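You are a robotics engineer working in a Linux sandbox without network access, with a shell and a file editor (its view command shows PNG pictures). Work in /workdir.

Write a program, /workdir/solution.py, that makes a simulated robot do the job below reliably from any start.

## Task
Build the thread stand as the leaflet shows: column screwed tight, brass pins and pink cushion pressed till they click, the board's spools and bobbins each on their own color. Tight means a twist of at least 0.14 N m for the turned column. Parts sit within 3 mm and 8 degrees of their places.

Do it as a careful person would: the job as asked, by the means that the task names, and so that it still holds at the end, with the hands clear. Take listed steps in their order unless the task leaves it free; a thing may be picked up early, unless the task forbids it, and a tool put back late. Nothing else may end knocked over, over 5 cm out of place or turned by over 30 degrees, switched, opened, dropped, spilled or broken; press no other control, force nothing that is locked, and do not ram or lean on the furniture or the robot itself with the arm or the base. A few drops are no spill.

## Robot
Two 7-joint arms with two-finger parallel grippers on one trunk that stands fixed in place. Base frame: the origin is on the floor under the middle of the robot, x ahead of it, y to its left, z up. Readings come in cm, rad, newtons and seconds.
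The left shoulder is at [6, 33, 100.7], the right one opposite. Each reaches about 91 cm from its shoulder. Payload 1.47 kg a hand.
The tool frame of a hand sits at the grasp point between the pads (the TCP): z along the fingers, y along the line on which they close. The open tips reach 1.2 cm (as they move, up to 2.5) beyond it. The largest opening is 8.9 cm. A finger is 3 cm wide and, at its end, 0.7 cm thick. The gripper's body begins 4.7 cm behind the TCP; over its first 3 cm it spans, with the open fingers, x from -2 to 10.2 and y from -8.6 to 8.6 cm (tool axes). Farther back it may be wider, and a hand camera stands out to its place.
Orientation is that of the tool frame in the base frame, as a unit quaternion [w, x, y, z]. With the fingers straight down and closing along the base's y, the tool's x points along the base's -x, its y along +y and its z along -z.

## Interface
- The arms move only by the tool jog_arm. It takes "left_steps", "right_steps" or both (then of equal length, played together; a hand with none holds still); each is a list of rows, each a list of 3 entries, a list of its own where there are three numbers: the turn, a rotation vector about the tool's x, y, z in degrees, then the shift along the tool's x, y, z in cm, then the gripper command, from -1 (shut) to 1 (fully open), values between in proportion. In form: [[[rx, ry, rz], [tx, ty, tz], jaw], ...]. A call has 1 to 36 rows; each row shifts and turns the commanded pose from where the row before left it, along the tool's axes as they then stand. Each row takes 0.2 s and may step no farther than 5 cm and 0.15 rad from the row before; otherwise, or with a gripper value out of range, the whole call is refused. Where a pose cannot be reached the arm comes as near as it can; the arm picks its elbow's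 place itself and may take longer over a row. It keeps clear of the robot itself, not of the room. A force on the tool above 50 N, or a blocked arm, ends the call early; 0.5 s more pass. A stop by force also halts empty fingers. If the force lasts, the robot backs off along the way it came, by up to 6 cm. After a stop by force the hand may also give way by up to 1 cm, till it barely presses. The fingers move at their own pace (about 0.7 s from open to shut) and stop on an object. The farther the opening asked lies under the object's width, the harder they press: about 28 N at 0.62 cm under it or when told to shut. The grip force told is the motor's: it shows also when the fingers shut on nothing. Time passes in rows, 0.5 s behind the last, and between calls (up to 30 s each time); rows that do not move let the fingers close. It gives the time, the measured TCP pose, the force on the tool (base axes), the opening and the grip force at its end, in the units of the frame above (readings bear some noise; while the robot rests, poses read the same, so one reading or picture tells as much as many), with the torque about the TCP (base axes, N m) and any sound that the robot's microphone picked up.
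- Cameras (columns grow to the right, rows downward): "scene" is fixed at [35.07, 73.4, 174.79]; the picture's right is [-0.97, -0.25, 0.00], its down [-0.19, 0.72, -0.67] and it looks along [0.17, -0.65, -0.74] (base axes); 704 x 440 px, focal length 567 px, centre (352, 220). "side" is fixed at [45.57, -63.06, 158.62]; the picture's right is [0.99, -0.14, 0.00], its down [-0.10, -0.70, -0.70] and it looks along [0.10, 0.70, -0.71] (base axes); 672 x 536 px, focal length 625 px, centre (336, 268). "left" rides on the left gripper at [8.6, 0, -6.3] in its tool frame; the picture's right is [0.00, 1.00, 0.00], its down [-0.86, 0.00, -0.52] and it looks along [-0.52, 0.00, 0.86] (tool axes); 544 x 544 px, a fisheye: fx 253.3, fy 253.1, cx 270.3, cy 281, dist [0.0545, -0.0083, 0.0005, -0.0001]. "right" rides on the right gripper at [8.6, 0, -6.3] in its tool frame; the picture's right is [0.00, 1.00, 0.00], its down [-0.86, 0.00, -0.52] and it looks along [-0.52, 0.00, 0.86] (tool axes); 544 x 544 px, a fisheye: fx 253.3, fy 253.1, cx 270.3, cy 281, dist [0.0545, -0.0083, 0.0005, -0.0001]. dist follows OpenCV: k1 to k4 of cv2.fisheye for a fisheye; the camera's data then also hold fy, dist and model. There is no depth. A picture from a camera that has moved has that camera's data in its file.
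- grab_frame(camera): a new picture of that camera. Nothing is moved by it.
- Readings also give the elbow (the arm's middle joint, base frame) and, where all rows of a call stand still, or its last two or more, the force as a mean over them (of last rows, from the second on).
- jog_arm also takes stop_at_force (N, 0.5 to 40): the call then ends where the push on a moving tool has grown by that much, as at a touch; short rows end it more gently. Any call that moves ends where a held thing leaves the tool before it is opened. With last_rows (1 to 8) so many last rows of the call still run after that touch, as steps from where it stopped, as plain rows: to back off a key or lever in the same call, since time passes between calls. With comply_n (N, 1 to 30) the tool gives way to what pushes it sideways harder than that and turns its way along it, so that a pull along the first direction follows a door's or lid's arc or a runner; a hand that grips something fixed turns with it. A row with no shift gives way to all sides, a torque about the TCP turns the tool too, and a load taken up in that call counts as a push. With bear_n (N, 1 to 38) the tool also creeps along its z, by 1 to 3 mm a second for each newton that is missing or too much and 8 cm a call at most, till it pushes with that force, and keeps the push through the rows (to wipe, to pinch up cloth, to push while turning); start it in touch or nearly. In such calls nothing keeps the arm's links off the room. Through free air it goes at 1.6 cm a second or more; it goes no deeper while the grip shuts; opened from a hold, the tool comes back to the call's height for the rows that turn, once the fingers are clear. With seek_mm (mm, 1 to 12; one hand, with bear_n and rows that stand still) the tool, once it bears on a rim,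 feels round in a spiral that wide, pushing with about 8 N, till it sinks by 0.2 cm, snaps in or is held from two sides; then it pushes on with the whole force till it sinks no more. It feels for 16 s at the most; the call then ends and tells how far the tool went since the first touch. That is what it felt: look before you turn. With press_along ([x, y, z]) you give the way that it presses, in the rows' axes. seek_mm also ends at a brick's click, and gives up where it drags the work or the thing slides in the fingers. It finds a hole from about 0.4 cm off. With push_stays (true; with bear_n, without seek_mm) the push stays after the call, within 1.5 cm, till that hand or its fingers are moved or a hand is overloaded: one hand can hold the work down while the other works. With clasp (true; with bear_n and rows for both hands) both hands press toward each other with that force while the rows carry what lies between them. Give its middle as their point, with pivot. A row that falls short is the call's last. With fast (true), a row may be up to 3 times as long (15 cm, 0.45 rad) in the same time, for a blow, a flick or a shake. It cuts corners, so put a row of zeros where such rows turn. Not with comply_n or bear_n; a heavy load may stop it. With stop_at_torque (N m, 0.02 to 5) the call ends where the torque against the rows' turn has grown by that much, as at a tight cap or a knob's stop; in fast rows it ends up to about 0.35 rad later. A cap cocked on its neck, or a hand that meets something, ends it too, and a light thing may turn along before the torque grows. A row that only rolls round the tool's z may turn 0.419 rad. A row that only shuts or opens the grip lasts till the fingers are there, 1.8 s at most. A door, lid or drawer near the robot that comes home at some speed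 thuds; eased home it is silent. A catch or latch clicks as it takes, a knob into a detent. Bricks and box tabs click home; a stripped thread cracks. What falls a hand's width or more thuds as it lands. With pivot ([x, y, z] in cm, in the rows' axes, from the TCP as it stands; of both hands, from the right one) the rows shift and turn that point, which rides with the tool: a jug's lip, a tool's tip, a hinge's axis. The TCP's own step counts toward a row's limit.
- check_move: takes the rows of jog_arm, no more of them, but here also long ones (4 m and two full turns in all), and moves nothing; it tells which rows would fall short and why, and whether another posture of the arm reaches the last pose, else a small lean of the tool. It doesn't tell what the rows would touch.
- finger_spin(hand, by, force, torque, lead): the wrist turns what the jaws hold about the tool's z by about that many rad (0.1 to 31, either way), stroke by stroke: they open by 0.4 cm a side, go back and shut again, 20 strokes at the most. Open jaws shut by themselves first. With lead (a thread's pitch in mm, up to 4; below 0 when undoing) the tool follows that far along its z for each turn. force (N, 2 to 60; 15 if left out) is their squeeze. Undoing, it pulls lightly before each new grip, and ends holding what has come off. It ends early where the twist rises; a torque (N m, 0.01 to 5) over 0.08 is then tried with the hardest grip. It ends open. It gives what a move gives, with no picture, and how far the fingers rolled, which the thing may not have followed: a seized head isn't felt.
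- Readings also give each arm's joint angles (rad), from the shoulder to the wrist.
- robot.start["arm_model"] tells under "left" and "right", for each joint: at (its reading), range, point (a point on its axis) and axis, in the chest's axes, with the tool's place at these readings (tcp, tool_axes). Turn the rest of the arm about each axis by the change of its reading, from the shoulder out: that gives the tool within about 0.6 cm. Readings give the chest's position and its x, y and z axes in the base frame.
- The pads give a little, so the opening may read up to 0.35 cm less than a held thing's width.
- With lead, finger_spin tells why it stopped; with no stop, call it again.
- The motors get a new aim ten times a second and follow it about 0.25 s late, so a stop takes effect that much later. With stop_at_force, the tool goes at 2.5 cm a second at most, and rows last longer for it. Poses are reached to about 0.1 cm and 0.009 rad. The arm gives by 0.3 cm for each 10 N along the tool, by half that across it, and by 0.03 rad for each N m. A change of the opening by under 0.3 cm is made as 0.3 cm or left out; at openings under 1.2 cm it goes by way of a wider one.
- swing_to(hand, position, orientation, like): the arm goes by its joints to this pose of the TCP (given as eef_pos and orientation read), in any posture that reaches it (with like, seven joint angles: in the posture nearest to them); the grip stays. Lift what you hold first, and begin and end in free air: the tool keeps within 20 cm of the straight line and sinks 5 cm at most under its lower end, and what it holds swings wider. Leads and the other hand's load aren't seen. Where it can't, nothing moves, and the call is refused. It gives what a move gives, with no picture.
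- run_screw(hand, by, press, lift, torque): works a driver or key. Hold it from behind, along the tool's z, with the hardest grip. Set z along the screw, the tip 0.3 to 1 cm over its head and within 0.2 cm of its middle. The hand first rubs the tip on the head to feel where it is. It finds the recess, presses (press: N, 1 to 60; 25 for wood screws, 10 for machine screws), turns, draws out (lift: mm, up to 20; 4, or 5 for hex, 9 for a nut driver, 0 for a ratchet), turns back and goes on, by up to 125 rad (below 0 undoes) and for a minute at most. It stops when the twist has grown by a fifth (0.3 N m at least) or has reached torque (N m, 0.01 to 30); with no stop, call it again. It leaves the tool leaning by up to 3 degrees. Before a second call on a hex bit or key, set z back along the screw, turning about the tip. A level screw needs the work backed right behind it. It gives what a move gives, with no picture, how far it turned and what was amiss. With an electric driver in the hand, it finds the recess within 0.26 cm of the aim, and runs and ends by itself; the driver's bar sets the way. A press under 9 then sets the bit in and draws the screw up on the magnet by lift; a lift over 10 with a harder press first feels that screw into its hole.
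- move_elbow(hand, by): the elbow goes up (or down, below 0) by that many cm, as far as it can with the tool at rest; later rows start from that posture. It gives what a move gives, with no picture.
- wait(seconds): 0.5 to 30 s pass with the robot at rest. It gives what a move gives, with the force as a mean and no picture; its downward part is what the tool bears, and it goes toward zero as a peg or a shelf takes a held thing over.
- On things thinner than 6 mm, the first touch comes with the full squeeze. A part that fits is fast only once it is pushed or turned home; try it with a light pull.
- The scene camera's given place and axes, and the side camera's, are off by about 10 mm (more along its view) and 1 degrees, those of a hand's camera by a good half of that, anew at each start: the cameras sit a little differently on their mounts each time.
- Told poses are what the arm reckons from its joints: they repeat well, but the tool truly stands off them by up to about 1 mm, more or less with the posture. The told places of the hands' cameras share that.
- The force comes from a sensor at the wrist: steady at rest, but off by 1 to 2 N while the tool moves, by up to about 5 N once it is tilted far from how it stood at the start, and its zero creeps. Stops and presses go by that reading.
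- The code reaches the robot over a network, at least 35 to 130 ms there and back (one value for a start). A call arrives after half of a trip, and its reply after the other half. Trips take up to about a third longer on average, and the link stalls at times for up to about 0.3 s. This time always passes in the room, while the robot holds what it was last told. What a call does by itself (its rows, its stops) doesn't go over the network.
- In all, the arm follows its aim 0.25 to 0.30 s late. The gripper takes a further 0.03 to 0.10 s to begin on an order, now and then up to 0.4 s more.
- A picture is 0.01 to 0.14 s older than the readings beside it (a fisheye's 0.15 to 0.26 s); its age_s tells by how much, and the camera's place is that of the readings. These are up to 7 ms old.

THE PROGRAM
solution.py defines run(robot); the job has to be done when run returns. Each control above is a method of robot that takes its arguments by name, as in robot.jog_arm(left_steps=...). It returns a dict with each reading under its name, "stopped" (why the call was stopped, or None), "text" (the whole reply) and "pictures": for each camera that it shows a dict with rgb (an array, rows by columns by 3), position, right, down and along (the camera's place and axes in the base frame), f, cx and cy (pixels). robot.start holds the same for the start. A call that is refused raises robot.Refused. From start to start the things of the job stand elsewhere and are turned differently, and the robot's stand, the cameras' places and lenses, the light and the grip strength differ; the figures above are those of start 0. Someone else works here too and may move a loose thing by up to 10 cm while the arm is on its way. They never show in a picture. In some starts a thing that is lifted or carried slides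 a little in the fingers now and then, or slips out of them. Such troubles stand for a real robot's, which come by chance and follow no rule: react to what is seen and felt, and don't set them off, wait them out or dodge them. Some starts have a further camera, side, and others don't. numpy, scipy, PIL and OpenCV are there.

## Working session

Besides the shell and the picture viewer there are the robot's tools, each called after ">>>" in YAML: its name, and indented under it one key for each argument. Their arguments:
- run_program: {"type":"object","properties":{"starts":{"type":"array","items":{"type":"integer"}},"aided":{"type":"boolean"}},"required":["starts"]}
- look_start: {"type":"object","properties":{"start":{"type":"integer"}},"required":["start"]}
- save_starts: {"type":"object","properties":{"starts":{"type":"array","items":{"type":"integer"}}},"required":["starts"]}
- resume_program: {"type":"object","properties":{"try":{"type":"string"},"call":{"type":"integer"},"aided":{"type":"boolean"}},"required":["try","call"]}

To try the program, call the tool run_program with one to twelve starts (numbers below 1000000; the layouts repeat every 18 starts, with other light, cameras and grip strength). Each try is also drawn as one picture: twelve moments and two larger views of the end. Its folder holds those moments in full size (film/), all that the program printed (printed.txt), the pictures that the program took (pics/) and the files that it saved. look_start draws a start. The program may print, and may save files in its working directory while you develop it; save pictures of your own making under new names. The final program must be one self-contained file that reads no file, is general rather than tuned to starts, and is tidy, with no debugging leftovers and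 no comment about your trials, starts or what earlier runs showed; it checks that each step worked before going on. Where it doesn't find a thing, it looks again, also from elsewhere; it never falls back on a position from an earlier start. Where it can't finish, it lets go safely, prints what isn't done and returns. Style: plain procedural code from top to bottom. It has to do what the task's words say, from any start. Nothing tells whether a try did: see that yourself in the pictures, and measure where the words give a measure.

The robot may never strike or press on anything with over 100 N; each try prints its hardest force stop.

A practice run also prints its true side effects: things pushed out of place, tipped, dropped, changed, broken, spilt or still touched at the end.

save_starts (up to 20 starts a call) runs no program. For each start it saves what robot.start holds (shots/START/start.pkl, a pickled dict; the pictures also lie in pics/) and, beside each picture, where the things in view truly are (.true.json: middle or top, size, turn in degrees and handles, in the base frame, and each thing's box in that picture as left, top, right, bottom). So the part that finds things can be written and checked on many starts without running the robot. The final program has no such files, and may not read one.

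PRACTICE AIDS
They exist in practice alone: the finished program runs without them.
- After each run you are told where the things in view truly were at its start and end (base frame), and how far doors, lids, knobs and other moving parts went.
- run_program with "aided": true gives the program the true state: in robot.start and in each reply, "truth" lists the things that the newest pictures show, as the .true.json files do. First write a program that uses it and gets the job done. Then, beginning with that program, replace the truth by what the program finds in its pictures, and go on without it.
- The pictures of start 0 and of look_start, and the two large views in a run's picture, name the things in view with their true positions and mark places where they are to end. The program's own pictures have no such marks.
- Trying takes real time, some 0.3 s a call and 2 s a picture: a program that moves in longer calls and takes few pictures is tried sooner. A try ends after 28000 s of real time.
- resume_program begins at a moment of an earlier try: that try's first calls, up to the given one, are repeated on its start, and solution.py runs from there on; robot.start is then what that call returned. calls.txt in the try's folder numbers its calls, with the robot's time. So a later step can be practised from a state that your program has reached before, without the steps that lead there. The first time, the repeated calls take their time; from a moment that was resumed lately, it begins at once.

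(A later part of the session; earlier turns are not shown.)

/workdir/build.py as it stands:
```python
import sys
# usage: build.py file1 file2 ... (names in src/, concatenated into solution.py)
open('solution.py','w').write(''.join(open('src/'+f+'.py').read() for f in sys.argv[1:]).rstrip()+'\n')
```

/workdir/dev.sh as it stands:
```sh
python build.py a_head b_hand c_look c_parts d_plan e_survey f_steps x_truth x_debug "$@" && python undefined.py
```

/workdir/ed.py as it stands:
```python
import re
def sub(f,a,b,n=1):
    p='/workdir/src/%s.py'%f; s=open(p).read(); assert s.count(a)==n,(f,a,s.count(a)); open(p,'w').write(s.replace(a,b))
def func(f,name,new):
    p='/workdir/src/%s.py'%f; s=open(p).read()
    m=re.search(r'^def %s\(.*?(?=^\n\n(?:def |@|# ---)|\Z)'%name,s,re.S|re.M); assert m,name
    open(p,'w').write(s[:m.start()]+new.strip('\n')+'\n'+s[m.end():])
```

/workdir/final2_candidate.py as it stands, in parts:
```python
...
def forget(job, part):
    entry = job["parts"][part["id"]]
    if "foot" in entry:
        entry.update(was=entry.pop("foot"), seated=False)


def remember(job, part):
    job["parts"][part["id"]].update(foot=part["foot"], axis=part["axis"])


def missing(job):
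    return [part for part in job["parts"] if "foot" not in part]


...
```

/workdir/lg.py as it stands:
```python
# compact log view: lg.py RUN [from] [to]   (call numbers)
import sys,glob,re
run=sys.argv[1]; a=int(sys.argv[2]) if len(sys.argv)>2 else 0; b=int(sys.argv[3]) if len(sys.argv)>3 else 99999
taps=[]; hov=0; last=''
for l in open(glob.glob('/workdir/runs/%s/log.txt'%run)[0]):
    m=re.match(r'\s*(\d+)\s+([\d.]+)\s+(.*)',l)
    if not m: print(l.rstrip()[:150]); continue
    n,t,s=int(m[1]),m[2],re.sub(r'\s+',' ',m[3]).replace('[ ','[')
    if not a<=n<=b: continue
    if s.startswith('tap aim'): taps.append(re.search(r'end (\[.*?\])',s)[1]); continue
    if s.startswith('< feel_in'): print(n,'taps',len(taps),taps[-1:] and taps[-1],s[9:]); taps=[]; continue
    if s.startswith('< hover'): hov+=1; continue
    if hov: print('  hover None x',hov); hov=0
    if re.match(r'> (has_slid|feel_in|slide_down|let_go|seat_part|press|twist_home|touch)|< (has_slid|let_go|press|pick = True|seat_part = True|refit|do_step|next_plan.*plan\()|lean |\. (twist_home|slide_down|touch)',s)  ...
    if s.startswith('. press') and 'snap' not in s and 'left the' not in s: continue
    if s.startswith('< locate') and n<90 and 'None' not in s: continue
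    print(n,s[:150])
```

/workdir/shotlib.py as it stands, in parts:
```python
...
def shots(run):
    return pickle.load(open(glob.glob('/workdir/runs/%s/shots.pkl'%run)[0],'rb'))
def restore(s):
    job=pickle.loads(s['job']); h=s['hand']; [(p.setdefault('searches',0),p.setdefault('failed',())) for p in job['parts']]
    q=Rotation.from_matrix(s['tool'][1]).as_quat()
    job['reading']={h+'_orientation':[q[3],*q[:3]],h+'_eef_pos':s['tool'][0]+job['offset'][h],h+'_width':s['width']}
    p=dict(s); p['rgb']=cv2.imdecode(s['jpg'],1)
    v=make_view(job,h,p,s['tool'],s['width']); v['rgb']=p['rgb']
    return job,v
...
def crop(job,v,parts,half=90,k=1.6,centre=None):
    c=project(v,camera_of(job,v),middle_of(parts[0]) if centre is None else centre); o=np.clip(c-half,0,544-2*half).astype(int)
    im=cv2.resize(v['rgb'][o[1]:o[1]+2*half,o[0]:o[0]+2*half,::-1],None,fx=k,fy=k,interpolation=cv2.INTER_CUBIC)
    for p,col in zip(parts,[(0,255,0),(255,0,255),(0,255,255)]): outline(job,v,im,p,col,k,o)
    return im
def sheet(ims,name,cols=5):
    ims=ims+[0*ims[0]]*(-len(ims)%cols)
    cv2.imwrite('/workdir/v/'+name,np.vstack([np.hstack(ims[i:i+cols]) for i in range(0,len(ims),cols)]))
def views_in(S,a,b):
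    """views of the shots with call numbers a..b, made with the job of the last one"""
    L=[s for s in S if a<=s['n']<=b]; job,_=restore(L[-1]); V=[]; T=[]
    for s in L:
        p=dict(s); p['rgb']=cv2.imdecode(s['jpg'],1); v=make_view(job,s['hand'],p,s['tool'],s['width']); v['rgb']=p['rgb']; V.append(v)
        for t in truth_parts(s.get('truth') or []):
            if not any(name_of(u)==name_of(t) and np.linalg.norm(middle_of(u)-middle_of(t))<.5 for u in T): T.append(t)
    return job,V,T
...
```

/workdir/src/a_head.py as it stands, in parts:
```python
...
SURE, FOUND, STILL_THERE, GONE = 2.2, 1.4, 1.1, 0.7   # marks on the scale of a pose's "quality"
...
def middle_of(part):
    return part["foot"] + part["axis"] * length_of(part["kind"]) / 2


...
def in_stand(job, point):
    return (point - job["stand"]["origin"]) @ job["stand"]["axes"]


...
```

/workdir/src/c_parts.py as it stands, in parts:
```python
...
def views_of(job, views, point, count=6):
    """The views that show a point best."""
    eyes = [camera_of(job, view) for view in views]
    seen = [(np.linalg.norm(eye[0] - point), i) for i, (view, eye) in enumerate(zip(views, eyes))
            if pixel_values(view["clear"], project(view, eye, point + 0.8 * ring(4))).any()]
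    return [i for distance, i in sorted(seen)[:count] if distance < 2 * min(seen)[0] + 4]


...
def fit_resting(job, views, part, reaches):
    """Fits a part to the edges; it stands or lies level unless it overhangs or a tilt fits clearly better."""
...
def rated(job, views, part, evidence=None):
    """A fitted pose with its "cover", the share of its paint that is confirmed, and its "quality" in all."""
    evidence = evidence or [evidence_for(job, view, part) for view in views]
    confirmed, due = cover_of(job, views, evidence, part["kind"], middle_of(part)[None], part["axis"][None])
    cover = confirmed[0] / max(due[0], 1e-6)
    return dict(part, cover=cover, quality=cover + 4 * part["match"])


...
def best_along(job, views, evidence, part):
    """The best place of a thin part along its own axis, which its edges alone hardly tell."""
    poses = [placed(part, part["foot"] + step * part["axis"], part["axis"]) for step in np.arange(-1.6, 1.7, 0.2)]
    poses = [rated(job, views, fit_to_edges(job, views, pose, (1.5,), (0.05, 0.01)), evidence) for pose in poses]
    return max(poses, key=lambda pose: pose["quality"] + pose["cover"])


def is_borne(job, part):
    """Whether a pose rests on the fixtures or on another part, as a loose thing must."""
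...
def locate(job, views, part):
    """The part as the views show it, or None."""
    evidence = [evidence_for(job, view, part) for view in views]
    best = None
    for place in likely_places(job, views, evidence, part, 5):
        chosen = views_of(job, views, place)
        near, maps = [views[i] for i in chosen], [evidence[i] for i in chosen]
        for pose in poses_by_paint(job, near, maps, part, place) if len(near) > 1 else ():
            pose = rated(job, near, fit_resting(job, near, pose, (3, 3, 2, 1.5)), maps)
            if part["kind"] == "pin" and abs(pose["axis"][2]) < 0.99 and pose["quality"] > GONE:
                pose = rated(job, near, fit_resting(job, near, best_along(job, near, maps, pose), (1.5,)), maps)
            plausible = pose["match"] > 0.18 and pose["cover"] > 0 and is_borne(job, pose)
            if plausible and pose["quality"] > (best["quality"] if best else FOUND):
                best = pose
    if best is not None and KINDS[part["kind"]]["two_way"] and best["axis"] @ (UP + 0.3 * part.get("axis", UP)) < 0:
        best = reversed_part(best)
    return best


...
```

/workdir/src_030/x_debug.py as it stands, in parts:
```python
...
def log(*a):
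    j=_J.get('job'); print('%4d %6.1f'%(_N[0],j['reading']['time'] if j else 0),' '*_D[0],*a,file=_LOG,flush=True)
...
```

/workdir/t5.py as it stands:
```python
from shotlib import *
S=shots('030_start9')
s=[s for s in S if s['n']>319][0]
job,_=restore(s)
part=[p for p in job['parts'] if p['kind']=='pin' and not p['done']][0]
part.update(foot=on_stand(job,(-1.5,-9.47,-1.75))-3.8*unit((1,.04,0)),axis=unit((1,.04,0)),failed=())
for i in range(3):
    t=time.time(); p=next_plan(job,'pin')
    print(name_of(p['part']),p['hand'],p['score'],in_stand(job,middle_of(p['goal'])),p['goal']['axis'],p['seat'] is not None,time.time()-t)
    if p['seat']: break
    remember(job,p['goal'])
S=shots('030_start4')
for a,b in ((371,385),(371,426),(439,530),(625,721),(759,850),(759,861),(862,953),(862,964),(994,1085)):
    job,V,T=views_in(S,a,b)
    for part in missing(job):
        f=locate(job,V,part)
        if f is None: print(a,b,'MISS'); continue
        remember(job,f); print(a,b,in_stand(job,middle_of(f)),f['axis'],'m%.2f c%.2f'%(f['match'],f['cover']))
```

```bash
cd /workdir && cat > tfalse.py <<'E'
# best false pin once all true parts are known
from shotlib import *
ims=[]
for run in sys.argv[2:]:
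    S=shots(run); first=[s for s in S if not s['stack']][:20]; first=[s for i,s in enumerate(first) if i not in(0,10)]
    job,V,T=views_in(first,0,999); Q=[]
    nxt=[s for s in S if 'pick' in s['stack']][0]; job=restore(nxt)[0]
    pins=[p for p in job['parts'] if p['kind']=='pin']
    for p in pins: forget(job,p)
    job['parts'].append(dict(pins[0],id=15)); 
    for p in missing(job):
        f=locate(job,V,p)
        if f is None: Q.append('-'); continue
        remember(job,f); L=in_stand(job,middle_of(f)); ok=abs(L[0]+5.75)<.3 and f['axis'][2]>.99
        Q.append('%.1f'%f['quality']+('' if ok else ' FALSE%s%s m%.2f c%.2f'%(L.round(1),f['axis'].round(1),f['match'],f['cover'])))
        if not ok: ims+=[crop(job,V[i],[f],60,2) for i in views_of(job,V,middle_of(f),2)]
    print(run,*Q,flush=True)
if ims: sheet(ims,sys.argv[1],6)
E
export OMP_NUM_THREADS=1
(python tfalse.py a.png 023_start0 023_start1 023_start2 023_start3 023_start4 023_start5 024_start6 024_start7 024_start8 > o1.txt 2>&1 &
python tfalse.py b.png 024_start9 024_start11 024_start12 024_start13 024_start15 024_start16 024_start17 020_start10 020_start14 > o2.txt 2>&1; wait); cat o1.txt o2.txt | cut -c1-200
```

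```text
023_start0 2.1 2.0 2.3 FALSE[-5.6 33.1 -2.7][-1. -0.  0.] m0.58 c0.01 2.0 1.9 FALSE[15.5 51.9 -0.8][-0.4 -0.6  0.7] m0.43 c0.21
023_start1 2.3 2.5 2.1 2.0 -
023_start2 2.4 2.2 2.1 2.0 -
023_start3 2.4 2.4 2.3 2.2 -
023_start4 2.4 2.3 2.2 2.1 -
023_start5 2.3 2.2 1.9 1.6 -
024_start6 2.4 2.2 2.2 2.0 1.6 FALSE[-14.2  46.7  -3.1][ 0. -1.  0.] m0.33 c0.25
024_start7 2.1 2.0 2.0 1.9 1.5 FALSE[17.4 52.7 -1.9][-0.8 -0.4  0.4] m0.28 c0.39
024_start8 2.5 2.4 2.1 2.0 -
024_start9 2.3 2.2 2.0 1.7 -
024_start11 2.6 2.5 2.5 2.3 -
024_start12 2.4 2.2 2.2 1.9 -
024_start13 2.5 2.4 2.3 1.8 -
024_start15 2.3 2.2 2.1 2.1 2.0 FALSE[16.1 51.5 -0.7][-0.8 -0.4  0.5] m0.35 c0.61
024_start16 2.4 2.2 2.1 1.9 1.6 FALSE[16.6 51.4 -0.5][-0.8 -0.5  0.4] m0.26 c0.51
024_start17 2.4 2.1 1.9 1.7 -
020_start10 2.2 2.2 2.1 2.0 1.7 FALSE[16.4 51.4 -1. ][-0.7 -0.4  0.6] m0.30 c0.45
020_start14 2.3 2.3 2.2 2.1 1.5 FALSE[16.  51.7 -0.7][-0.7 -0.6  0.5] m0.30 c0.29
```

View /workdir/v/a.png

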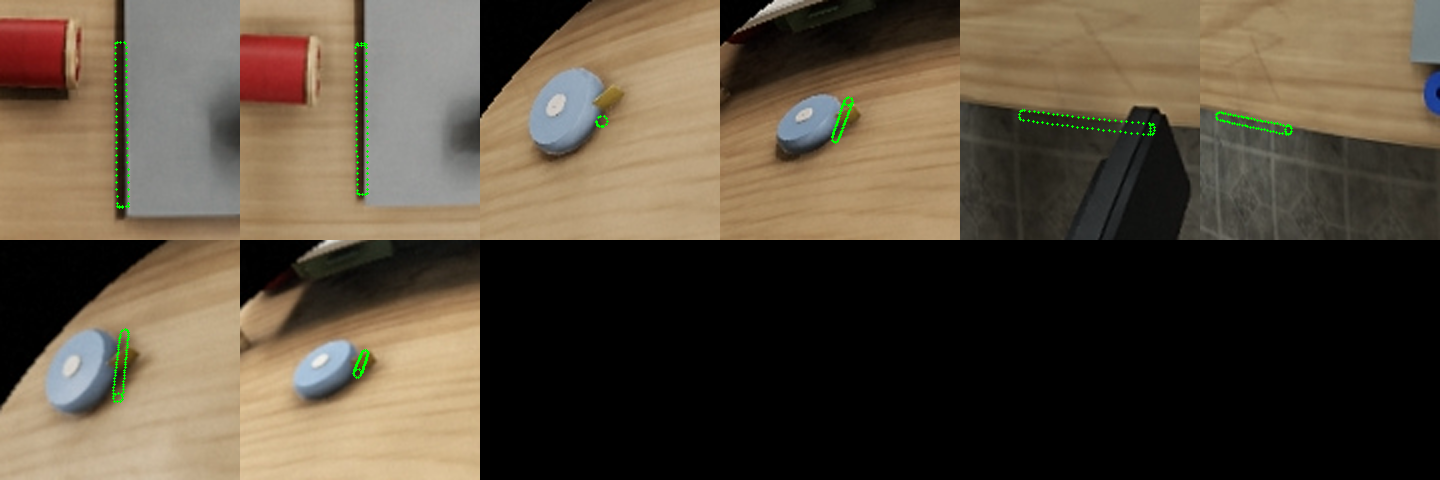

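```bash
cd /workdir && cat > e9.py <<'E'
from ed import *
sub('c_parts','''            if part["kind"] == "pin" and abs(pose["axis"][2]) < 0.99 and pose["quality"] > GONE:
                pose = rated(job, near, fit_resting(job, near, best_along(job, near, maps, pose), (1.5,)), maps)
            plausible = pose["match"] > 0.18 and pose["cover"] > 0 and is_borne(job, pose)
''','''            fallen_pin = part["kind"] == "pin" and abs(pose["axis"][2]) < 0.99
            if fallen_pin and pose["quality"] > GONE:
                pose = rated(job, near, fit_resting(job, near, best_along(job, near, maps, pose), (1.5,)), maps)
            match, cover = (0.37, 0.3) if fallen_pin and abs(pose["axis"][2]) < 0.97 else (0.18, 0)
            plausible = pose["match"] > match and pose["cover"] > cover and is_borne(job, pose)
''')
sub('c_parts','''    """The part as the views show it, or None."""
    evidence = [''','''    """The part as the views show it, or None. Many an edge resembles a fallen pin, so that has to show clearly."""
    evidence = [''')
E
python e9.py; export OMP_NUM_THREADS=1
(python tfalse.py a.png 023_start0 024_start6 024_start7 > o1.txt 2>&1 &
python tfalse.py b.png 024_start15 024_start16 020_start10 > o2.txt 2>&1; wait); cat o1.txt o2.txt | cut -c1-200; python t5.py; bash dev.sh x_drop
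```

```text
023_start0 2.1 2.0 2.0 1.7 -
024_start6 2.4 2.2 2.2 2.0 -
024_start7 2.1 2.0 2.0 1.9 -
024_start15 2.3 2.2 2.1 2.1 -
024_start16 2.4 2.2 2.1 1.9 -
020_start10 2.2 2.2 2.1 2.0 -
collar right 5.510156386788752 [  6.  -28.5  -1.2] [0. 0. 1.] False 0.7309551239013672
pin right 2.5851377418405175 [-4.18 -4.    2.6 ] [0. 0. 1.] True 1.0818707942962646
371 385 [-11.62  -9.99  -2.26] [0.66 0.73 0.18] m0.50 c0.69
371 426 [-11.71 -10.05  -2.29] [0.65 0.74 0.17] m0.55 c0.76
439 530 [-11.72 -10.06  -2.22] [0.66 0.74 0.17] m0.53 c0.69
439 530 [ 2.54 -7.15 -0.13] [-0.06  0.87  0.49] m0.50 c0.79
625 721 [-11.74 -10.07  -2.23] [0.65 0.74 0.18] m0.55 c0.73
759 850 [-11.75 -10.08  -2.22] [0.65 0.74 0.16] m0.56 c0.78
759 850 MISS
759 861 MISS
862 953 [-11.74 -10.08  -2.28] [0.65 0.74 0.19] m0.55 c0.73
862 953 MISS
994 1085 [-11.74 -10.02  -2.38] [0.65 0.75 0.15] m0.55 c0.69
```

>>> run_program:
  starts: [4,9,1,6,14,17]
  aided: true

```text
start 4: the program ran to its end; ended at 1351 s after 891 calls; force stops 0; side effects: none; picture: runs/031_start4/film.png
truly, at the start (base frame, cm): green wooden spool middle [66.6, 24.0, 88.9], turned -97.0 degrees; green plastic bobbin middle [57.0, 9.0, 87.5], turned -5.0 degrees; red wooden spool middle [69.5, 17.4, 88.9], turned -14.0 degrees; red plastic bobbin middle [53.1, 30.4, 86.6], turned -6.0 degrees; blue wooden spool middle [79.8, 26.5, 87.5], turned -89.0 degrees; blue plastic bobbin middle [54.7, 24.4, 87.5], turned 123.0 degrees; yellow wooden spool middle [71.1, 12.0, 88.9], turned 148.0 degrees; yellow plastic bobbin middle [53.2, -6.4, 86.6], turned 66.0 degrees; cushion collar middle [66.1, -33.4, 87.7], turned 172.0 degrees; turned column middle [61.3, -21.6, 88.3], turned -9.0 degrees;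 brass pin middle [58.2, -13.5, 90.7], turned -90.0 degrees; brass pin middle [58.2, -18.3, 90.7], turned -90.0 degrees; brass pin middle [58.2, -23.1, 90.7], turned -90.0 degrees; brass pin middle [58.2, -27.9, 90.7], turned -90.0 degrees; pink cushion top middle [78.4, -29.5, 88.5], turned -102.0 degrees
truly, at the end (base frame, cm): green wooden spool middle [66.6, 24.0, 88.9], turned -97.0 degrees; green plastic bobbin middle [57.0, 9.0, 87.5], turned -5.0 degrees; red wooden spool middle [69.5, 17.4, 88.9], turned -14.0 degrees; red plastic bobbin middle [53.1, 30.4, 86.6], turned -6.0 degrees; blue wooden spool middle [79.8, 26.5, 87.5], turned -89.0 degrees; blue plastic bobbin middle [54.7, 24.4, 87.5], turned 123.0 degrees; yellow wooden spool middle [71.1, 12.0, 88.9], turned 148.0 degrees; yellow plastic bobbin middle [53.2, -6.4, 86.6], turned 66.0 degrees; cushion collar middle [66.1, -33.4, 87.7], turned 172.0 degrees; turned column middle [64.0, -1.0, 94.0], turned -138.0 degrees; brass pin middle [60.0, 3.2, 91.5], turned -38.0 degrees; brass pin middle [68.0, -5.1, 91.5], turned -37.0 degrees; brass pin middle [71.2, -1.5, 88.1], turned 1.0 degrees; brass pin middle [68.2, 3.0, 91.5], turned -44.0 degrees; pink cushion top middle [78.5, -29.5, 88.5], turned -102.0 degrees
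The column is screwed in with 0.22 N m.
STEP pin False
Not done: cushion, yellow spool, red spool, green spool, blue spool, yellow bobbin, red bobbin, green bobbin, blue bobbin, collar, pin.

start 9: the program ran to its end; ended at 774 s after 427 calls; force stops 0; side effects: none; picture: runs/031_start9/film.png
truly, at the start (base frame, cm): green wooden spool middle [78.0, 35.1, 88.4], turned -132.0 degrees; green plastic bobbin middle [53.4, 12.5, 87.1], turned -44.0 degrees; red wooden spool middle [55.6, 29.7, 88.9], turned 151.0 degrees; red plastic bobbin middle [60.5, 22.7, 87.5], turned 70.0 degrees; blue wooden spool middle [63.5, 14.9, 88.9], turned -117.0 degrees; blue plastic bobbin middle [56.0, 19.2, 87.5], turned -118.0 degrees; yellow wooden spool middle [61.4, 33.2, 88.9], turned -126.0 degrees; yellow plastic bobbin middle [78.2, 30.1, 86.6], turned -107.0 degrees; cushion collar middle [64.4, -8.5, 87.7], turned -165.0 degrees; turned column middle [75.1, -24.5, 88.3], turned -13.0 degrees; brass pin middle [58.2, -8.5, 90.7], turned -90.0 degrees; brass pin middle [58.2, -13.3, 90.7], turned -90.0 degrees; brass pin middle [58.2, -18.1, 90.7], turned -90.0 degrees; brass pin middle [58.2, -22.9, 90.7], turned -90.0 degrees; pink cushion top middle [67.0, -16.4, 88.9], turned 108.0 degrees; thread stand base middle [64.0, 4.0, 88.5], turned -90.0 degrees
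truly, at the end (base frame, cm): green wooden spool middle [78.0, 35.2, 88.4], turned -132.0 degrees; green plastic bobbin middle [53.4, 12.5, 87.0], turned -43.0 degrees; red wooden spool middle [55.6, 29.7, 88.9], turned 151.0 degrees; red plastic bobbin middle [60.9, 25.0, 87.5], turned 69.0 degrees; blue wooden spool middle [67.0, 20.5, 88.9], turned -162.0 degrees; blue plastic bobbin middle [67.0, 26.6, 87.5], turned -111.0 degrees; yellow wooden spool middle [61.4, 33.2, 88.9], turned -126.0 degrees; yellow plastic bobbin middle [78.2, 30.1, 86.6], turned -107.0 degrees; cushion collar middle [64.4, -8.5, 87.7], turned -166.0 degrees; turned column middle [64.0, 4.0, 94.0], turned 88.0 degrees; brass pin middle [70.1, 31.0, 87.1], turned 90.0 degrees; brass pin middle [71.0, 12.4, 87.1], turned 35.0 degrees; brass pin middle [71.9, -3.0, 87.1], turned -27.0 degrees; brass pin middle [68.2, 8.1, 91.5], turned -100.0 degrees; pink cushion top middle [67.0, -16.4, 88.9], turned 108.0 degrees
The column is screwed in with 0.22 N m.
STEP pin False
Not done: cushion, yellow spool, red spool, green spool, blue spool, yellow bobbin, red bobbin, green bobbin, blue bobbin, collar, pin, pin, pin.

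start 1: the program ran to its end; ended at 647 s after 393 calls; force stops 0; side effects: none; picture: runs/031_start1/film.png
truly, at the start (base frame, cm): green wooden spool middle [78.7, 24.9, 87.5], turned 87.0 degrees; green plastic bobbin middle [70.5, 9.3, 87.5], turned -159.0 degrees; red wooden spool middle [54.6, 22.4, 88.9], turned 151.0 degrees; red plastic bobbin middle [69.1, 13.8, 87.5], turned -52.0 degrees; blue wooden spool middle [54.9, 12.3, 88.9], turned -158.0 degrees; blue plastic bobbin middle [65.4, 3.1, 87.5], turned 18.0 degrees; yellow wooden spool middle [54.4, 3.4, 88.9], turned 3.0 degrees; yellow plastic bobbin middle [74.6, 19.7, 87.5], turned -94.0 degrees; cushion collar middle [64.5, -30.5, 87.7], turned -50.0 degrees; turned column middle [67.2, -22.2, 88.3], turned -111.0 degrees; brass pin middle [58.2, -18.5, 90.7], turned -90.0 degrees; brass pin middle [58.2, -23.3, 90.7], turned -90.0 degrees; brass pin middle [58.2, -28.1, 90.7], turned -90.0 degrees; brass pin middle [58.2, -32.9, 90.7], turned -90.0 degrees; pink cushion top middle [78.4, -34.2, 88.5], turned 22.0 degrees; thread stand base middle [64.0, -6.0, 88.5], turned -90.0 degrees
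truly, at the end (base frame, cm): green wooden spool middle [78.7, 24.9, 87.5], turned 87.0 degrees; green plastic bobbin middle [70.5, 9.3, 87.5], turned -159.0 degrees; red wooden spool middle [54.6, 22.4, 88.9], turned 151.0 degrees; red plastic bobbin middle [69.1, 13.8, 87.5], turned -52.0 degrees; blue wooden spool middle [54.9, 12.3, 88.9], turned -158.0 degrees; blue plastic bobbin middle [65.4, 3.1, 87.5], turned 18.0 degrees; yellow wooden spool middle [54.4, 3.4, 88.9], turned 3.0 degrees; yellow plastic bobbin middle [74.6, 19.7, 87.5], turned -94.0 degrees; cushion collar middle [65.4, -30.0, 87.7], turned -49.0 degrees; turned column middle [64.0, -6.0, 94.0], turned -151.0 degrees; brass pin middle [73.5, -2.3, 87.1], turned -175.0 degrees; brass pin middle [66.7, -36.0, 87.1], turned -90.0 degrees; brass pin middle [68.2, -2.0, 91.5], turned -45.0 degrees; brass pin middle [66.8, -24.0, 87.1], turned -90.0 degrees; pink cushion top middle [78.4, -34.1, 88.5], turned 21.0 degrees
The column is screwed in with 0.20 N m.
STEP pin False
Not done: cushion, yellow spool, red spool, green spool, blue spool, yellow bobbin, red bobbin, green bobbin, blue bobbin, collar, pin, pin, pin.

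start 6: the program ran to its end; ended at 714 s after 414 calls; force stops 0; side effects: none; picture: runs/031_start6/film.png
truly, at the start (base frame, cm): green wooden spool middle [69.8, 5.1, 88.9], turned -18.0 degrees; green plastic bobbin middle [63.2, 10.9, 87.5], turned -36.0 degrees; red wooden spool middle [70.7, 22.7, 88.9], turned 171.0 degrees; red plastic bobbin middle [52.5, -6.5, 86.6], turned -77.0 degrees; blue wooden spool middle [57.0, 10.0, 88.9], turned -22.0 degrees; blue plastic bobbin middle [52.8, 24.9, 86.6], turned 100.0 degrees; yellow wooden spool middle [63.0, 4.9, 88.9], turned 103.0 degrees; yellow plastic bobbin middle [55.0, 5.1, 87.5], turned -34.0 degrees; cushion collar middle [67.5, -35.0, 87.7], turned 61.0 degrees; turned column middle [62.1, -26.4, 88.3], turned -13.0 degrees; brass pin middle [58.2, -18.5, 90.7], turned -90.0 degrees; brass pin middle [58.2, -23.3, 90.7], turned -90.0 degrees; brass pin middle [58.2, -28.1, 90.7], turned -90.0 degrees; brass pin middle [58.2, -32.9, 90.7], turned -90.0 degrees; pink cushion top middle [75.9, -38.6, 88.9], turned 48.0 degrees; thread stand base middle [64.0, -6.0, 88.5], turned -90.0 degrees
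truly, at the end (base frame, cm): green wooden spool middle [69.8, 5.1, 88.9], turned -18.0 degrees; green plastic bobbin middle [63.2, 10.9, 87.5], turned -36.0 degrees; red wooden spool middle [70.7, 22.7, 88.9], turned 171.0 degrees; red plastic bobbin middle [52.5, -6.5, 86.6], turned -77.0 degrees; blue wooden spool middle [57.0, 10.0, 88.9], turned -22.0 degrees; blue plastic bobbin middle [52.8, 24.9, 86.6], turned 100.0 degrees; yellow wooden spool middle [63.0, 4.9, 88.9], turned 103.0 degrees; yellow plastic bobbin middle [55.0, 5.1, 87.5], turned -34.0 degrees; cushion collar middle [67.5, -35.0, 87.7], turned 61.0 degrees; turned column middle [64.0, -6.0, 94.0], turned 180.0 degrees; brass pin middle [67.1, -27.0, 87.1], turned 90.0 degrees; brass pin middle [73.0, -2.0, 87.1], turned -175.0 degrees; brass pin middle [68.2, -2.0, 91.5], turned -60.0 degrees; brass pin middle [73.9, -4.9, 87.1], turned 0.0 degrees; pink cushion top middle [75.9, -38.6, 88.9], turned 48.0 degrees
The column is screwed in with 0.20 N m.
STEP pin False
Not done: cushion, yellow spool, red spool, green spool, blue spool, yellow bobbin, red bobbin, green bobbin, blue bobbin, collar, pin, pin, pin.

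start 14: the program ran to its end; ended at 926 s after 550 calls; force stops 0; side effects: none; picture: runs/031_start14/film.png
truly, at the start (base frame, cm): green wooden spool middle [70.3, 38.9, 88.4], turned -83.0 degrees; green plastic bobbin middle [71.1, 25.4, 87.5], turned 99.0 degrees; red wooden spool middle [79.8, 35.7, 88.9], turned 111.0 degrees; red plastic bobbin middle [60.4, 18.4, 87.5], turned -152.0 degrees; blue wooden spool middle [69.9, 20.7, 88.9], turned 133.0 degrees; blue plastic bobbin middle [60.1, 38.1, 86.6], turned 152.0 degrees; yellow wooden spool middle [56.1, 10.5, 87.5], turned 89.0 degrees; yellow plastic bobbin middle [62.8, 24.0, 87.5], turned 53.0 degrees; cushion collar middle [58.1, -12.7, 87.4], turned 13.0 degrees; turned column middle [69.8, -6.5, 88.3], turned 84.0 degrees; brass pin middle [63.2, -8.5, 90.7], turned -90.0 degrees; brass pin middle [63.2, -13.3, 90.7], turned -90.0 degrees; brass pin middle [63.2, -18.1, 90.7], turned -90.0 degrees; brass pin middle [63.2, -22.9, 90.7], turned -90.0 degrees; pink cushion top middle [80.0, -26.8, 88.9], turned 151.0 degrees
truly, at the end (base frame, cm): green wooden spool middle [70.3, 39.0, 88.4], turned -82.0 degrees; green plastic bobbin middle [71.1, 25.4, 87.5], turned 99.0 degrees; red wooden spool middle [79.8, 35.7, 88.9], turned 111.0 degrees; red plastic bobbin middle [60.4, 18.4, 87.5], turned -152.0 degrees; blue wooden spool middle [73.5, 19.0, 88.9], turned 129.0 degrees; blue plastic bobbin middle [60.1, 38.1, 86.6], turned 152.0 degrees; yellow wooden spool middle [56.1, 10.5, 87.5], turned 89.0 degrees; yellow plastic bobbin middle [62.8, 24.0, 87.5], turned 53.0 degrees; cushion collar middle [58.0, -12.7, 87.4], turned 13.0 degrees;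 turned column middle [69.0, 4.0, 94.0], turned -179.0 degrees; brass pin middle [70.3, 7.3, 89.1], turned -113.0 degrees; brass pin middle [64.4, 29.5, 87.1], turned -90.0 degrees; brass pin middle [72.5, 8.0, 89.1], turned -142.0 degrees; brass pin middle [73.2, 8.0, 91.5], turned -98.0 degrees; pink cushion top middle [80.0, -26.8, 88.9], turned 151.0 degrees
The column is screwed in with 0.21 N m.
STEP pin False
Not done: cushion, yellow spool, red spool, green spool, blue spool, yellow bobbin, red bobbin, green bobbin, blue bobbin, collar, pin, pin, pin.

start 17: the program ran to its end; ended at 926 s after 511 calls; force stops 0; side effects: none; picture: runs/031_start17/film.png
truly, at the start (base frame, cm): green wooden spool middle [49.4, 21.7, 88.9], turned 48.0 degrees; green plastic bobbin middle [60.3, 16.5, 87.5], turned -157.0 degrees; red wooden spool middle [73.7, 24.5, 88.0], turned 45.0 degrees; red plastic bobbin middle [47.5, -14.2, 86.9], turned 86.0 degrees; blue wooden spool middle [64.9, 29.0, 88.9], turned -25.0 degrees; blue plastic bobbin middle [73.5, 30.6, 86.6], turned 18.0 degrees; yellow wooden spool middle [45.9, 2.7, 87.5], turned -90.0 degrees; yellow plastic bobbin middle [60.5, 23.7, 87.5], turned 80.0 degrees; cushion collar middle [48.0, -21.5, 87.4], turned -1.0 degrees; turned column middle [64.4, 11.2, 88.3], turned -22.0 degrees; brass pin middle [53.2, -13.5, 90.7], turned -90.0 degrees; brass pin middle [53.2, -18.3, 90.7], turned -90.0 degrees; brass pin middle [53.2, -23.1, 90.7], turned -90.0 degrees; brass pin middle [53.2, -27.9, 90.7], turned -90.0 degrees; pink cushion top middle [60.5, -23.8, 88.9], turned 43.0 degrees; thread stand base middle [59.0, -1.0, 88.5], turned -90.0 degrees
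truly, at the end (base frame, cm): green wooden spool middle [49.4, 21.7, 88.9], turned 48.0 degrees; green plastic bobbin middle [60.3, 16.5, 87.5], turned -157.0 degrees; red wooden spool middle [73.7, 24.5, 88.0], turned 45.0 degrees; red plastic bobbin middle [47.5, -14.2, 86.9], turned 86.0 degrees; blue wooden spool middle [64.9, 29.0, 88.9], turned -25.0 degrees; blue plastic bobbin middle [73.5, 30.6, 86.6], turned 18.0 degrees; yellow wooden spool middle [45.9, 2.7, 87.5], turned -90.0 degrees; yellow plastic bobbin middle [60.5, 23.7, 87.5], turned 80.0 degrees; cushion collar middle [48.0, -21.5, 87.4], turned -1.0 degrees; turned column middle [59.0, -1.0, 94.0], turned 35.0 degrees; brass pin middle [63.1, 3.1, 91.5], turned -65.0 degrees; brass pin middle [55.0, -5.1, 91.5], turned 135.0 degrees; brass pin middle [62.8, -4.8, 91.5], turned -75.0 degrees; brass pin middle [54.9, 3.1, 91.5], turned 15.0 degrees; pink cushion top middle [60.5, -23.8, 88.9], turned 43.0 degrees
The column is screwed in with 0.20 N m.
STEP pin True
Not done: cushion, yellow spool, red spool, green spool, blue spool, yellow bobbin, red bobbin, green bobbin, blue bobbin, collar.
```

```bash
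cd /workdir; for r in 031_start14 031_start17; do echo == $r; python lg.py $r 100 | awk '/PRACTICE/{f=1} f' | grep -E "PRACT|pick|locate|next_plan|left the|set_down|taps|snap|on seat pin . True" | grep -v "< set_down" | sed -E 's/locate (\[[0-9]+\]).* = /locate \1 /' | cut -c1-110 | head -48; done
```

```text
== 031_start14
252 PRACTICE DROP pin [-1. 4.47 6.26] [-0. -0. 1.] m0.51 c0.41 14 18
274 < locate [5] None
315 < locate [18] pin [1.34 3.27 0.25] [0.92 -0.4 0. ] m0.54 c0.56
329 < locate [21] pin [1.34 3.26 0.25] [0.92 -0.4 -0. ] m0.64 c0.59
329 > pick plan(left pin 6.3 w0.50+1.3 slant 14 lean 14 roll -6 final)
339 PRACTICE DROP pin [2.18 5.93 12.09] [-0.05 0.03 1. ] m0.57 c0.43 21 27
356 < locate [5] pin [-0.6 12.94 -1.75] [0.42 -0.91 0. ] m0.59 c0.64
356 > pick plan(left pin 6.2 w0.50+1.3 slant 29 lean 29 roll -3 final)
366 PRACTICE DROP pin [5.41 1.38 6.29] [-0.02 -0.01 1. ] m0.50 c0.47 15 18
383 < locate [5] pin [3.86 3.95 0.25] [0.66 -0.75 0. ] m0.41 c0.43
399 < locate [8] pin [3.64 4.21 0.25] [0.63 -0.78 0. ] m0.57 c0.70
399 > pick plan(left pin 6.2 w0.50+1.3 slant 29 lean 29 roll 0 final)
415 taps 2 [0.01 0.04 0.85]  = True
421 . press [72.75 8.59 94.81] F [-1.1 0.6 8.5] T [-0.01 -0.11 0.05] w 0.49 26.3 snap 
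427 > pick plan(left blue spool 6.6 w3.15+1.3 slant 14 lean 14 roll 40 RELAY)
435 > set_down left [1]
438 . set_down [73.45 18.97 90.84] F [-0.6 0.3 0.4] T [-0.04 -0.08 -0.02] w 3.08 27.8 the force on the tool ch
441 > pick plan(left pin -0.5 w0.50+1.3 slant -90 lean 0 roll -51 RELAY)
449 > set_down left [1]
452 . set_down [67.63 20.46 89.43] F [0. 0.4 0.5] T [-0.07 -0.04 0.01] w 0.49 25.7 the force on the tool chang
455 > pick plan(left pin -0.5 w0.50+1.3 slant 90 lean 0 roll -75 RELAY)
462 > set_down left [1]
465 . set_down [66.56 29.51 89.46] F [-0.6 0.5 0.2] T [-0.05 -0.04 0. ] w 0.49 26.4 the force on the tool chan
468 > pick plan(left pin -0.5 w0.50+1.3 slant 90 lean 0 roll 3 RELAY)
475 > set_down left [1]
478 . set_down [67.06 29.57 89.42] F [0.1 0.1 0.5] T [-0.02 0. 0. ] w 0.49 26.0 the force on the tool changed 
481 > pick plan(left pin -0.5 w0.50+1.3 slant 90 lean 0 roll 3 RELAY)
488 > set_down left [1]
491 . set_down [67.05 29.54 89.44] F [-0.3 0.3 0.8] T [-0.04 -0.05 0. ] w 0.49 26.9 the force on the tool chan
494 > pick plan(left pin -0.5 w0.50+1.3 slant 90 lean 0 roll 3 RELAY)
501 > set_down left [1]
504 . set_down [67.14 29.57 89.46] F [-0.6 0.1 0.5] T [-0.01 -0.07 -0.01] w 0.49 26.9 the force on the tool ch
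507 > pick plan(left pin -0.5 w0.50+1.3 slant 90 lean 0 roll 3 RELAY)
514 > set_down left [1]
517 . set_down [67.07 29.52 89.42] F [-0.4 0.3 0.7] T [-0.03 -0.04 0. ] w 0.49 26.3 the force on the tool chan
520 > pick plan(left pin -0.5 w0.50+1.3 slant 90 lean 0 roll 3 RELAY)
529 > set_down left [1]
532 . set_down [67.14 29.55 89.42] F [-0.1 0.1 0.6] T [0. -0.01 -0.01] w 0.49 26.5 the force on the tool chang
535 > pick plan(left pin -0.5 w0.50+1.3 slant 90 lean 0 roll 3 RELAY)
542 > set_down left [1]
545 . set_down [67.07 29.6 89.44] F [-0.2 0.3 0.7] T [-0.04 -0.02 0. ] w 0.49 26.8 the force on the tool chang
== 031_start17
235 PRACTICE DROP pin [4.62 -2.79 6.27] [0.01 -0.02 1. ] m0.67 c0.51 11 17
250 < locate [5] pin [8.81 -2.57 -1.75] [-0.27 -0.96 0. ] m0.40 c0.54
264 < locate [8] pin [9.15 -2.42 -1.75] [-0.22 -0.98 0. ] m0.49 c0.80
264 > pick plan(right pin 6.7 w0.50+1.3 slant 14 lean 14 roll 3 final)
274 PRACTICE DROP pin [4.79 -2.05 6.32] [0.01 -0.02 1. ] m0.61 c0.56 13 18
289 < locate [5] pin [8.45 -0.68 -0.14] [-0.72 -0.68 0.13] m0.59 c0.70
289 > pick plan(right pin 6.7 w0.50+1.3 slant 14 lean 14 roll -6 final)
298 PRACTICE DROP pin [5.08 -9.95 6.24] [0.01 0.01 1. ] m0.66 c0.61 12 21
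313 < locate [5] pin [7.95 -9.07 -1.75] [0.53 0.85 -0. ] m0.38 c0.70
322 < locate [8] pin [8.06 -9.15 -1.75] [0.53 0.85 -0. ] m0.51 c0.83
322 > pick plan(right pin 6.7 w0.50+1.3 slant 15 lean 15 roll -7 final)
341 taps 5 [0.07 -0.03 0.86]  = True
347 . press [62.97 2.93 94.83] F [1.7 0.8 8.3] T [0.06 -0.06 0.02] w 0.49 26.3 snap 
353 > pick plan(right pin 3.4 w0.50+1.3 slant -29 lean 57 roll -1 final)
368 taps 2 [-0.04 -0.01 0.65]  = True
384 on seat pin 1 True true-est [-0.14 0.22 -0.01] tilt 174
409 > pick plan(right pin 2.5 w0.50+1.3 slant 90 lean 0 roll -141 final)
423 taps 2 [0.06 -0.04 0.75]  = True
434 > set_down right [12]
437 . set_down [52.22 11.02 89.46] F [0. -0.5 0. ] T [0.08 0. 0.01] w 0.49 26.4 the force on the tool changed 
440 > pick plan(left pin 2.9 w0.50+1.3 slant 90 lean 0 roll 23 final)
458 taps 2 [-0.04 -0.05 0.85]  = True
464 . press [52.96 4.33 93.81] F [0.9 -0.3 8.4] T [-0.09 -0.14 -0.03] w 0.49 26.0 snap 
470 > pick plan(right pin 0.4 w0.50+0.6 slant -59 lean 29 roll 54 RELAY)
479 > set_down right [1]
482 . set_down [65.04 -19.46 89.81] F [0.1 -0.5 0.1] T [0.07 0.01 -0.01] w 0.49 26.5 the force on the tool cha
485 > pick plan(right pin 2.8 w0.50+1.3 slant 90 lean 0 roll 72 final)
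499 taps 2 [0.03 0.03 0.86]  = True
504 . press [52.85 -6.16 93.96] F [0. 1.2 7.6] T [0.11 -0.08 0.09] w 0.49 25.9 snap 
```

```bash
cd /workdir && cat > tpress.py <<'E'
import glob,re,numpy as np
for f in sorted(glob.glob('runs/02[34]*/log.txt')+glob.glob('runs/03*/log.txt')):
    home=None; out=[]
    for l in open(f):
        l=re.sub(r'\s+',' ',l).replace('[ ','[')
        v=[np.array(x.split(),float) for x in re.findall(r'\[([-\d. ]+)\]',l)]
        if '> feel_in' in l: home=v[0][2]
        if '> press' in l: on=' 15 ' in l.split('press')[1][:12]; f0=v[0][2]; seq=[]
        if '. press' in l and on: seq.append('%.2f/%.0f%s'%(v[0][2]-home,v[1][2]-f0,'*' if 'snap' in l else ''))
        if '< press' in l and on:
            k=[i for i,s in enumerate(seq) if '*' in s]; out.append(' '.join(seq[:k[0]+1] if k else seq[:7]))
    if 'left' not in f: print(f[5:16],' | '.join(out[1:2]+[o for o in out if '*' not in o]))
E
python tpress.py | cut -c1-200 | awk 'NR%2==0 || /\|/'
```

```text
023_start1/ 0.81/4 0.58/6 0.48/9 0.41/11 0.38/12 -0.01/9*
023_start3/ 0.89/2 0.58/3 0.51/7 0.44/9 0.39/11 -0.01/9*
023_start5/ 0.80/4 0.53/6 0.45/9 0.39/11 0.35/12 -0.01/10*
024_start11 0.82/4 0.56/6 0.47/8 0.40/11 0.37/12 -0.02/9* | 0.37/0 0.00/0 -0.01/5 -0.04/11 -0.05/14 -0.07/15 -0.11/16
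024_start12 0.56/4 0.49/8 0.37/12 -0.01/8*
024_start15 0.80/4 0.55/6 0.46/9 0.40/12 -0.02/9*
024_start16 0.80/4 0.58/5 0.50/8 0.40/11 0.00/9* | 0.31/0 -0.03/1 -0.04/8 -0.04/11 -0.06/14 -0.08/15 -0.07/7
024_start17 0.79/4 0.56/5 0.49/9 0.38/12 0.02/8*
024_start7/ 0.84/4 0.59/4 0.51/8 0.42/11 0.01/9*
024_start9/ 0.85/3 0.61/5 0.56/7 0.43/10 0.39/12 -0.02/9*
030_start13 0.87/3 0.61/4 0.53/7 0.46/10 0.36/12 0.00/9* | 0.36/0 0.04/0 0.00/5 0.00/9 -0.01/13 -0.01/16 0.00/8
030_start4/ 0.75/4 0.50/6 0.43/9 0.34/12 0.31/14 0.31/15 0.31/16 | 0.75/4 0.50/6 0.43/9 0.34/12 0.31/14 0.31/15 0.31/16 | 0.37/0 0.01/1 0.01/5 0.00/9 -0.02/13 -0.02/14 -0.02/15
030_start5/ 0.80/3 0.57/4 0.47/7 0.40/10 -0.01/8* | 0.77/4 0.54/5 0.27/6 -0.52/0 | 0.51/-1 0.23/-0 -0.02/3 -0.02/8 -0.03/12 -0.03/14 -0.04/15
030_start9/ 0.80/3 0.59/5 0.50/8 0.42/11 0.37/12 0.02/10*
031_start14 
031_start17 0.30/-0 -0.02/0 -0.03/6 -0.03/10 -0.03/14 -0.03/14 -0.03/16 | 0.30/-0 -0.02/0 -0.03/6 -0.03/10 -0.03/14 -0.03/14 -0.03/16 | 0.41/-0 0.04/-0 0.01/5 0.00/12 -0.03/13 -0.05/16 -0.05/6
031_start4/ 0.80/4 0.57/5 0.49/8 0.39/11 -0.02/9*
031_start9/ 
```

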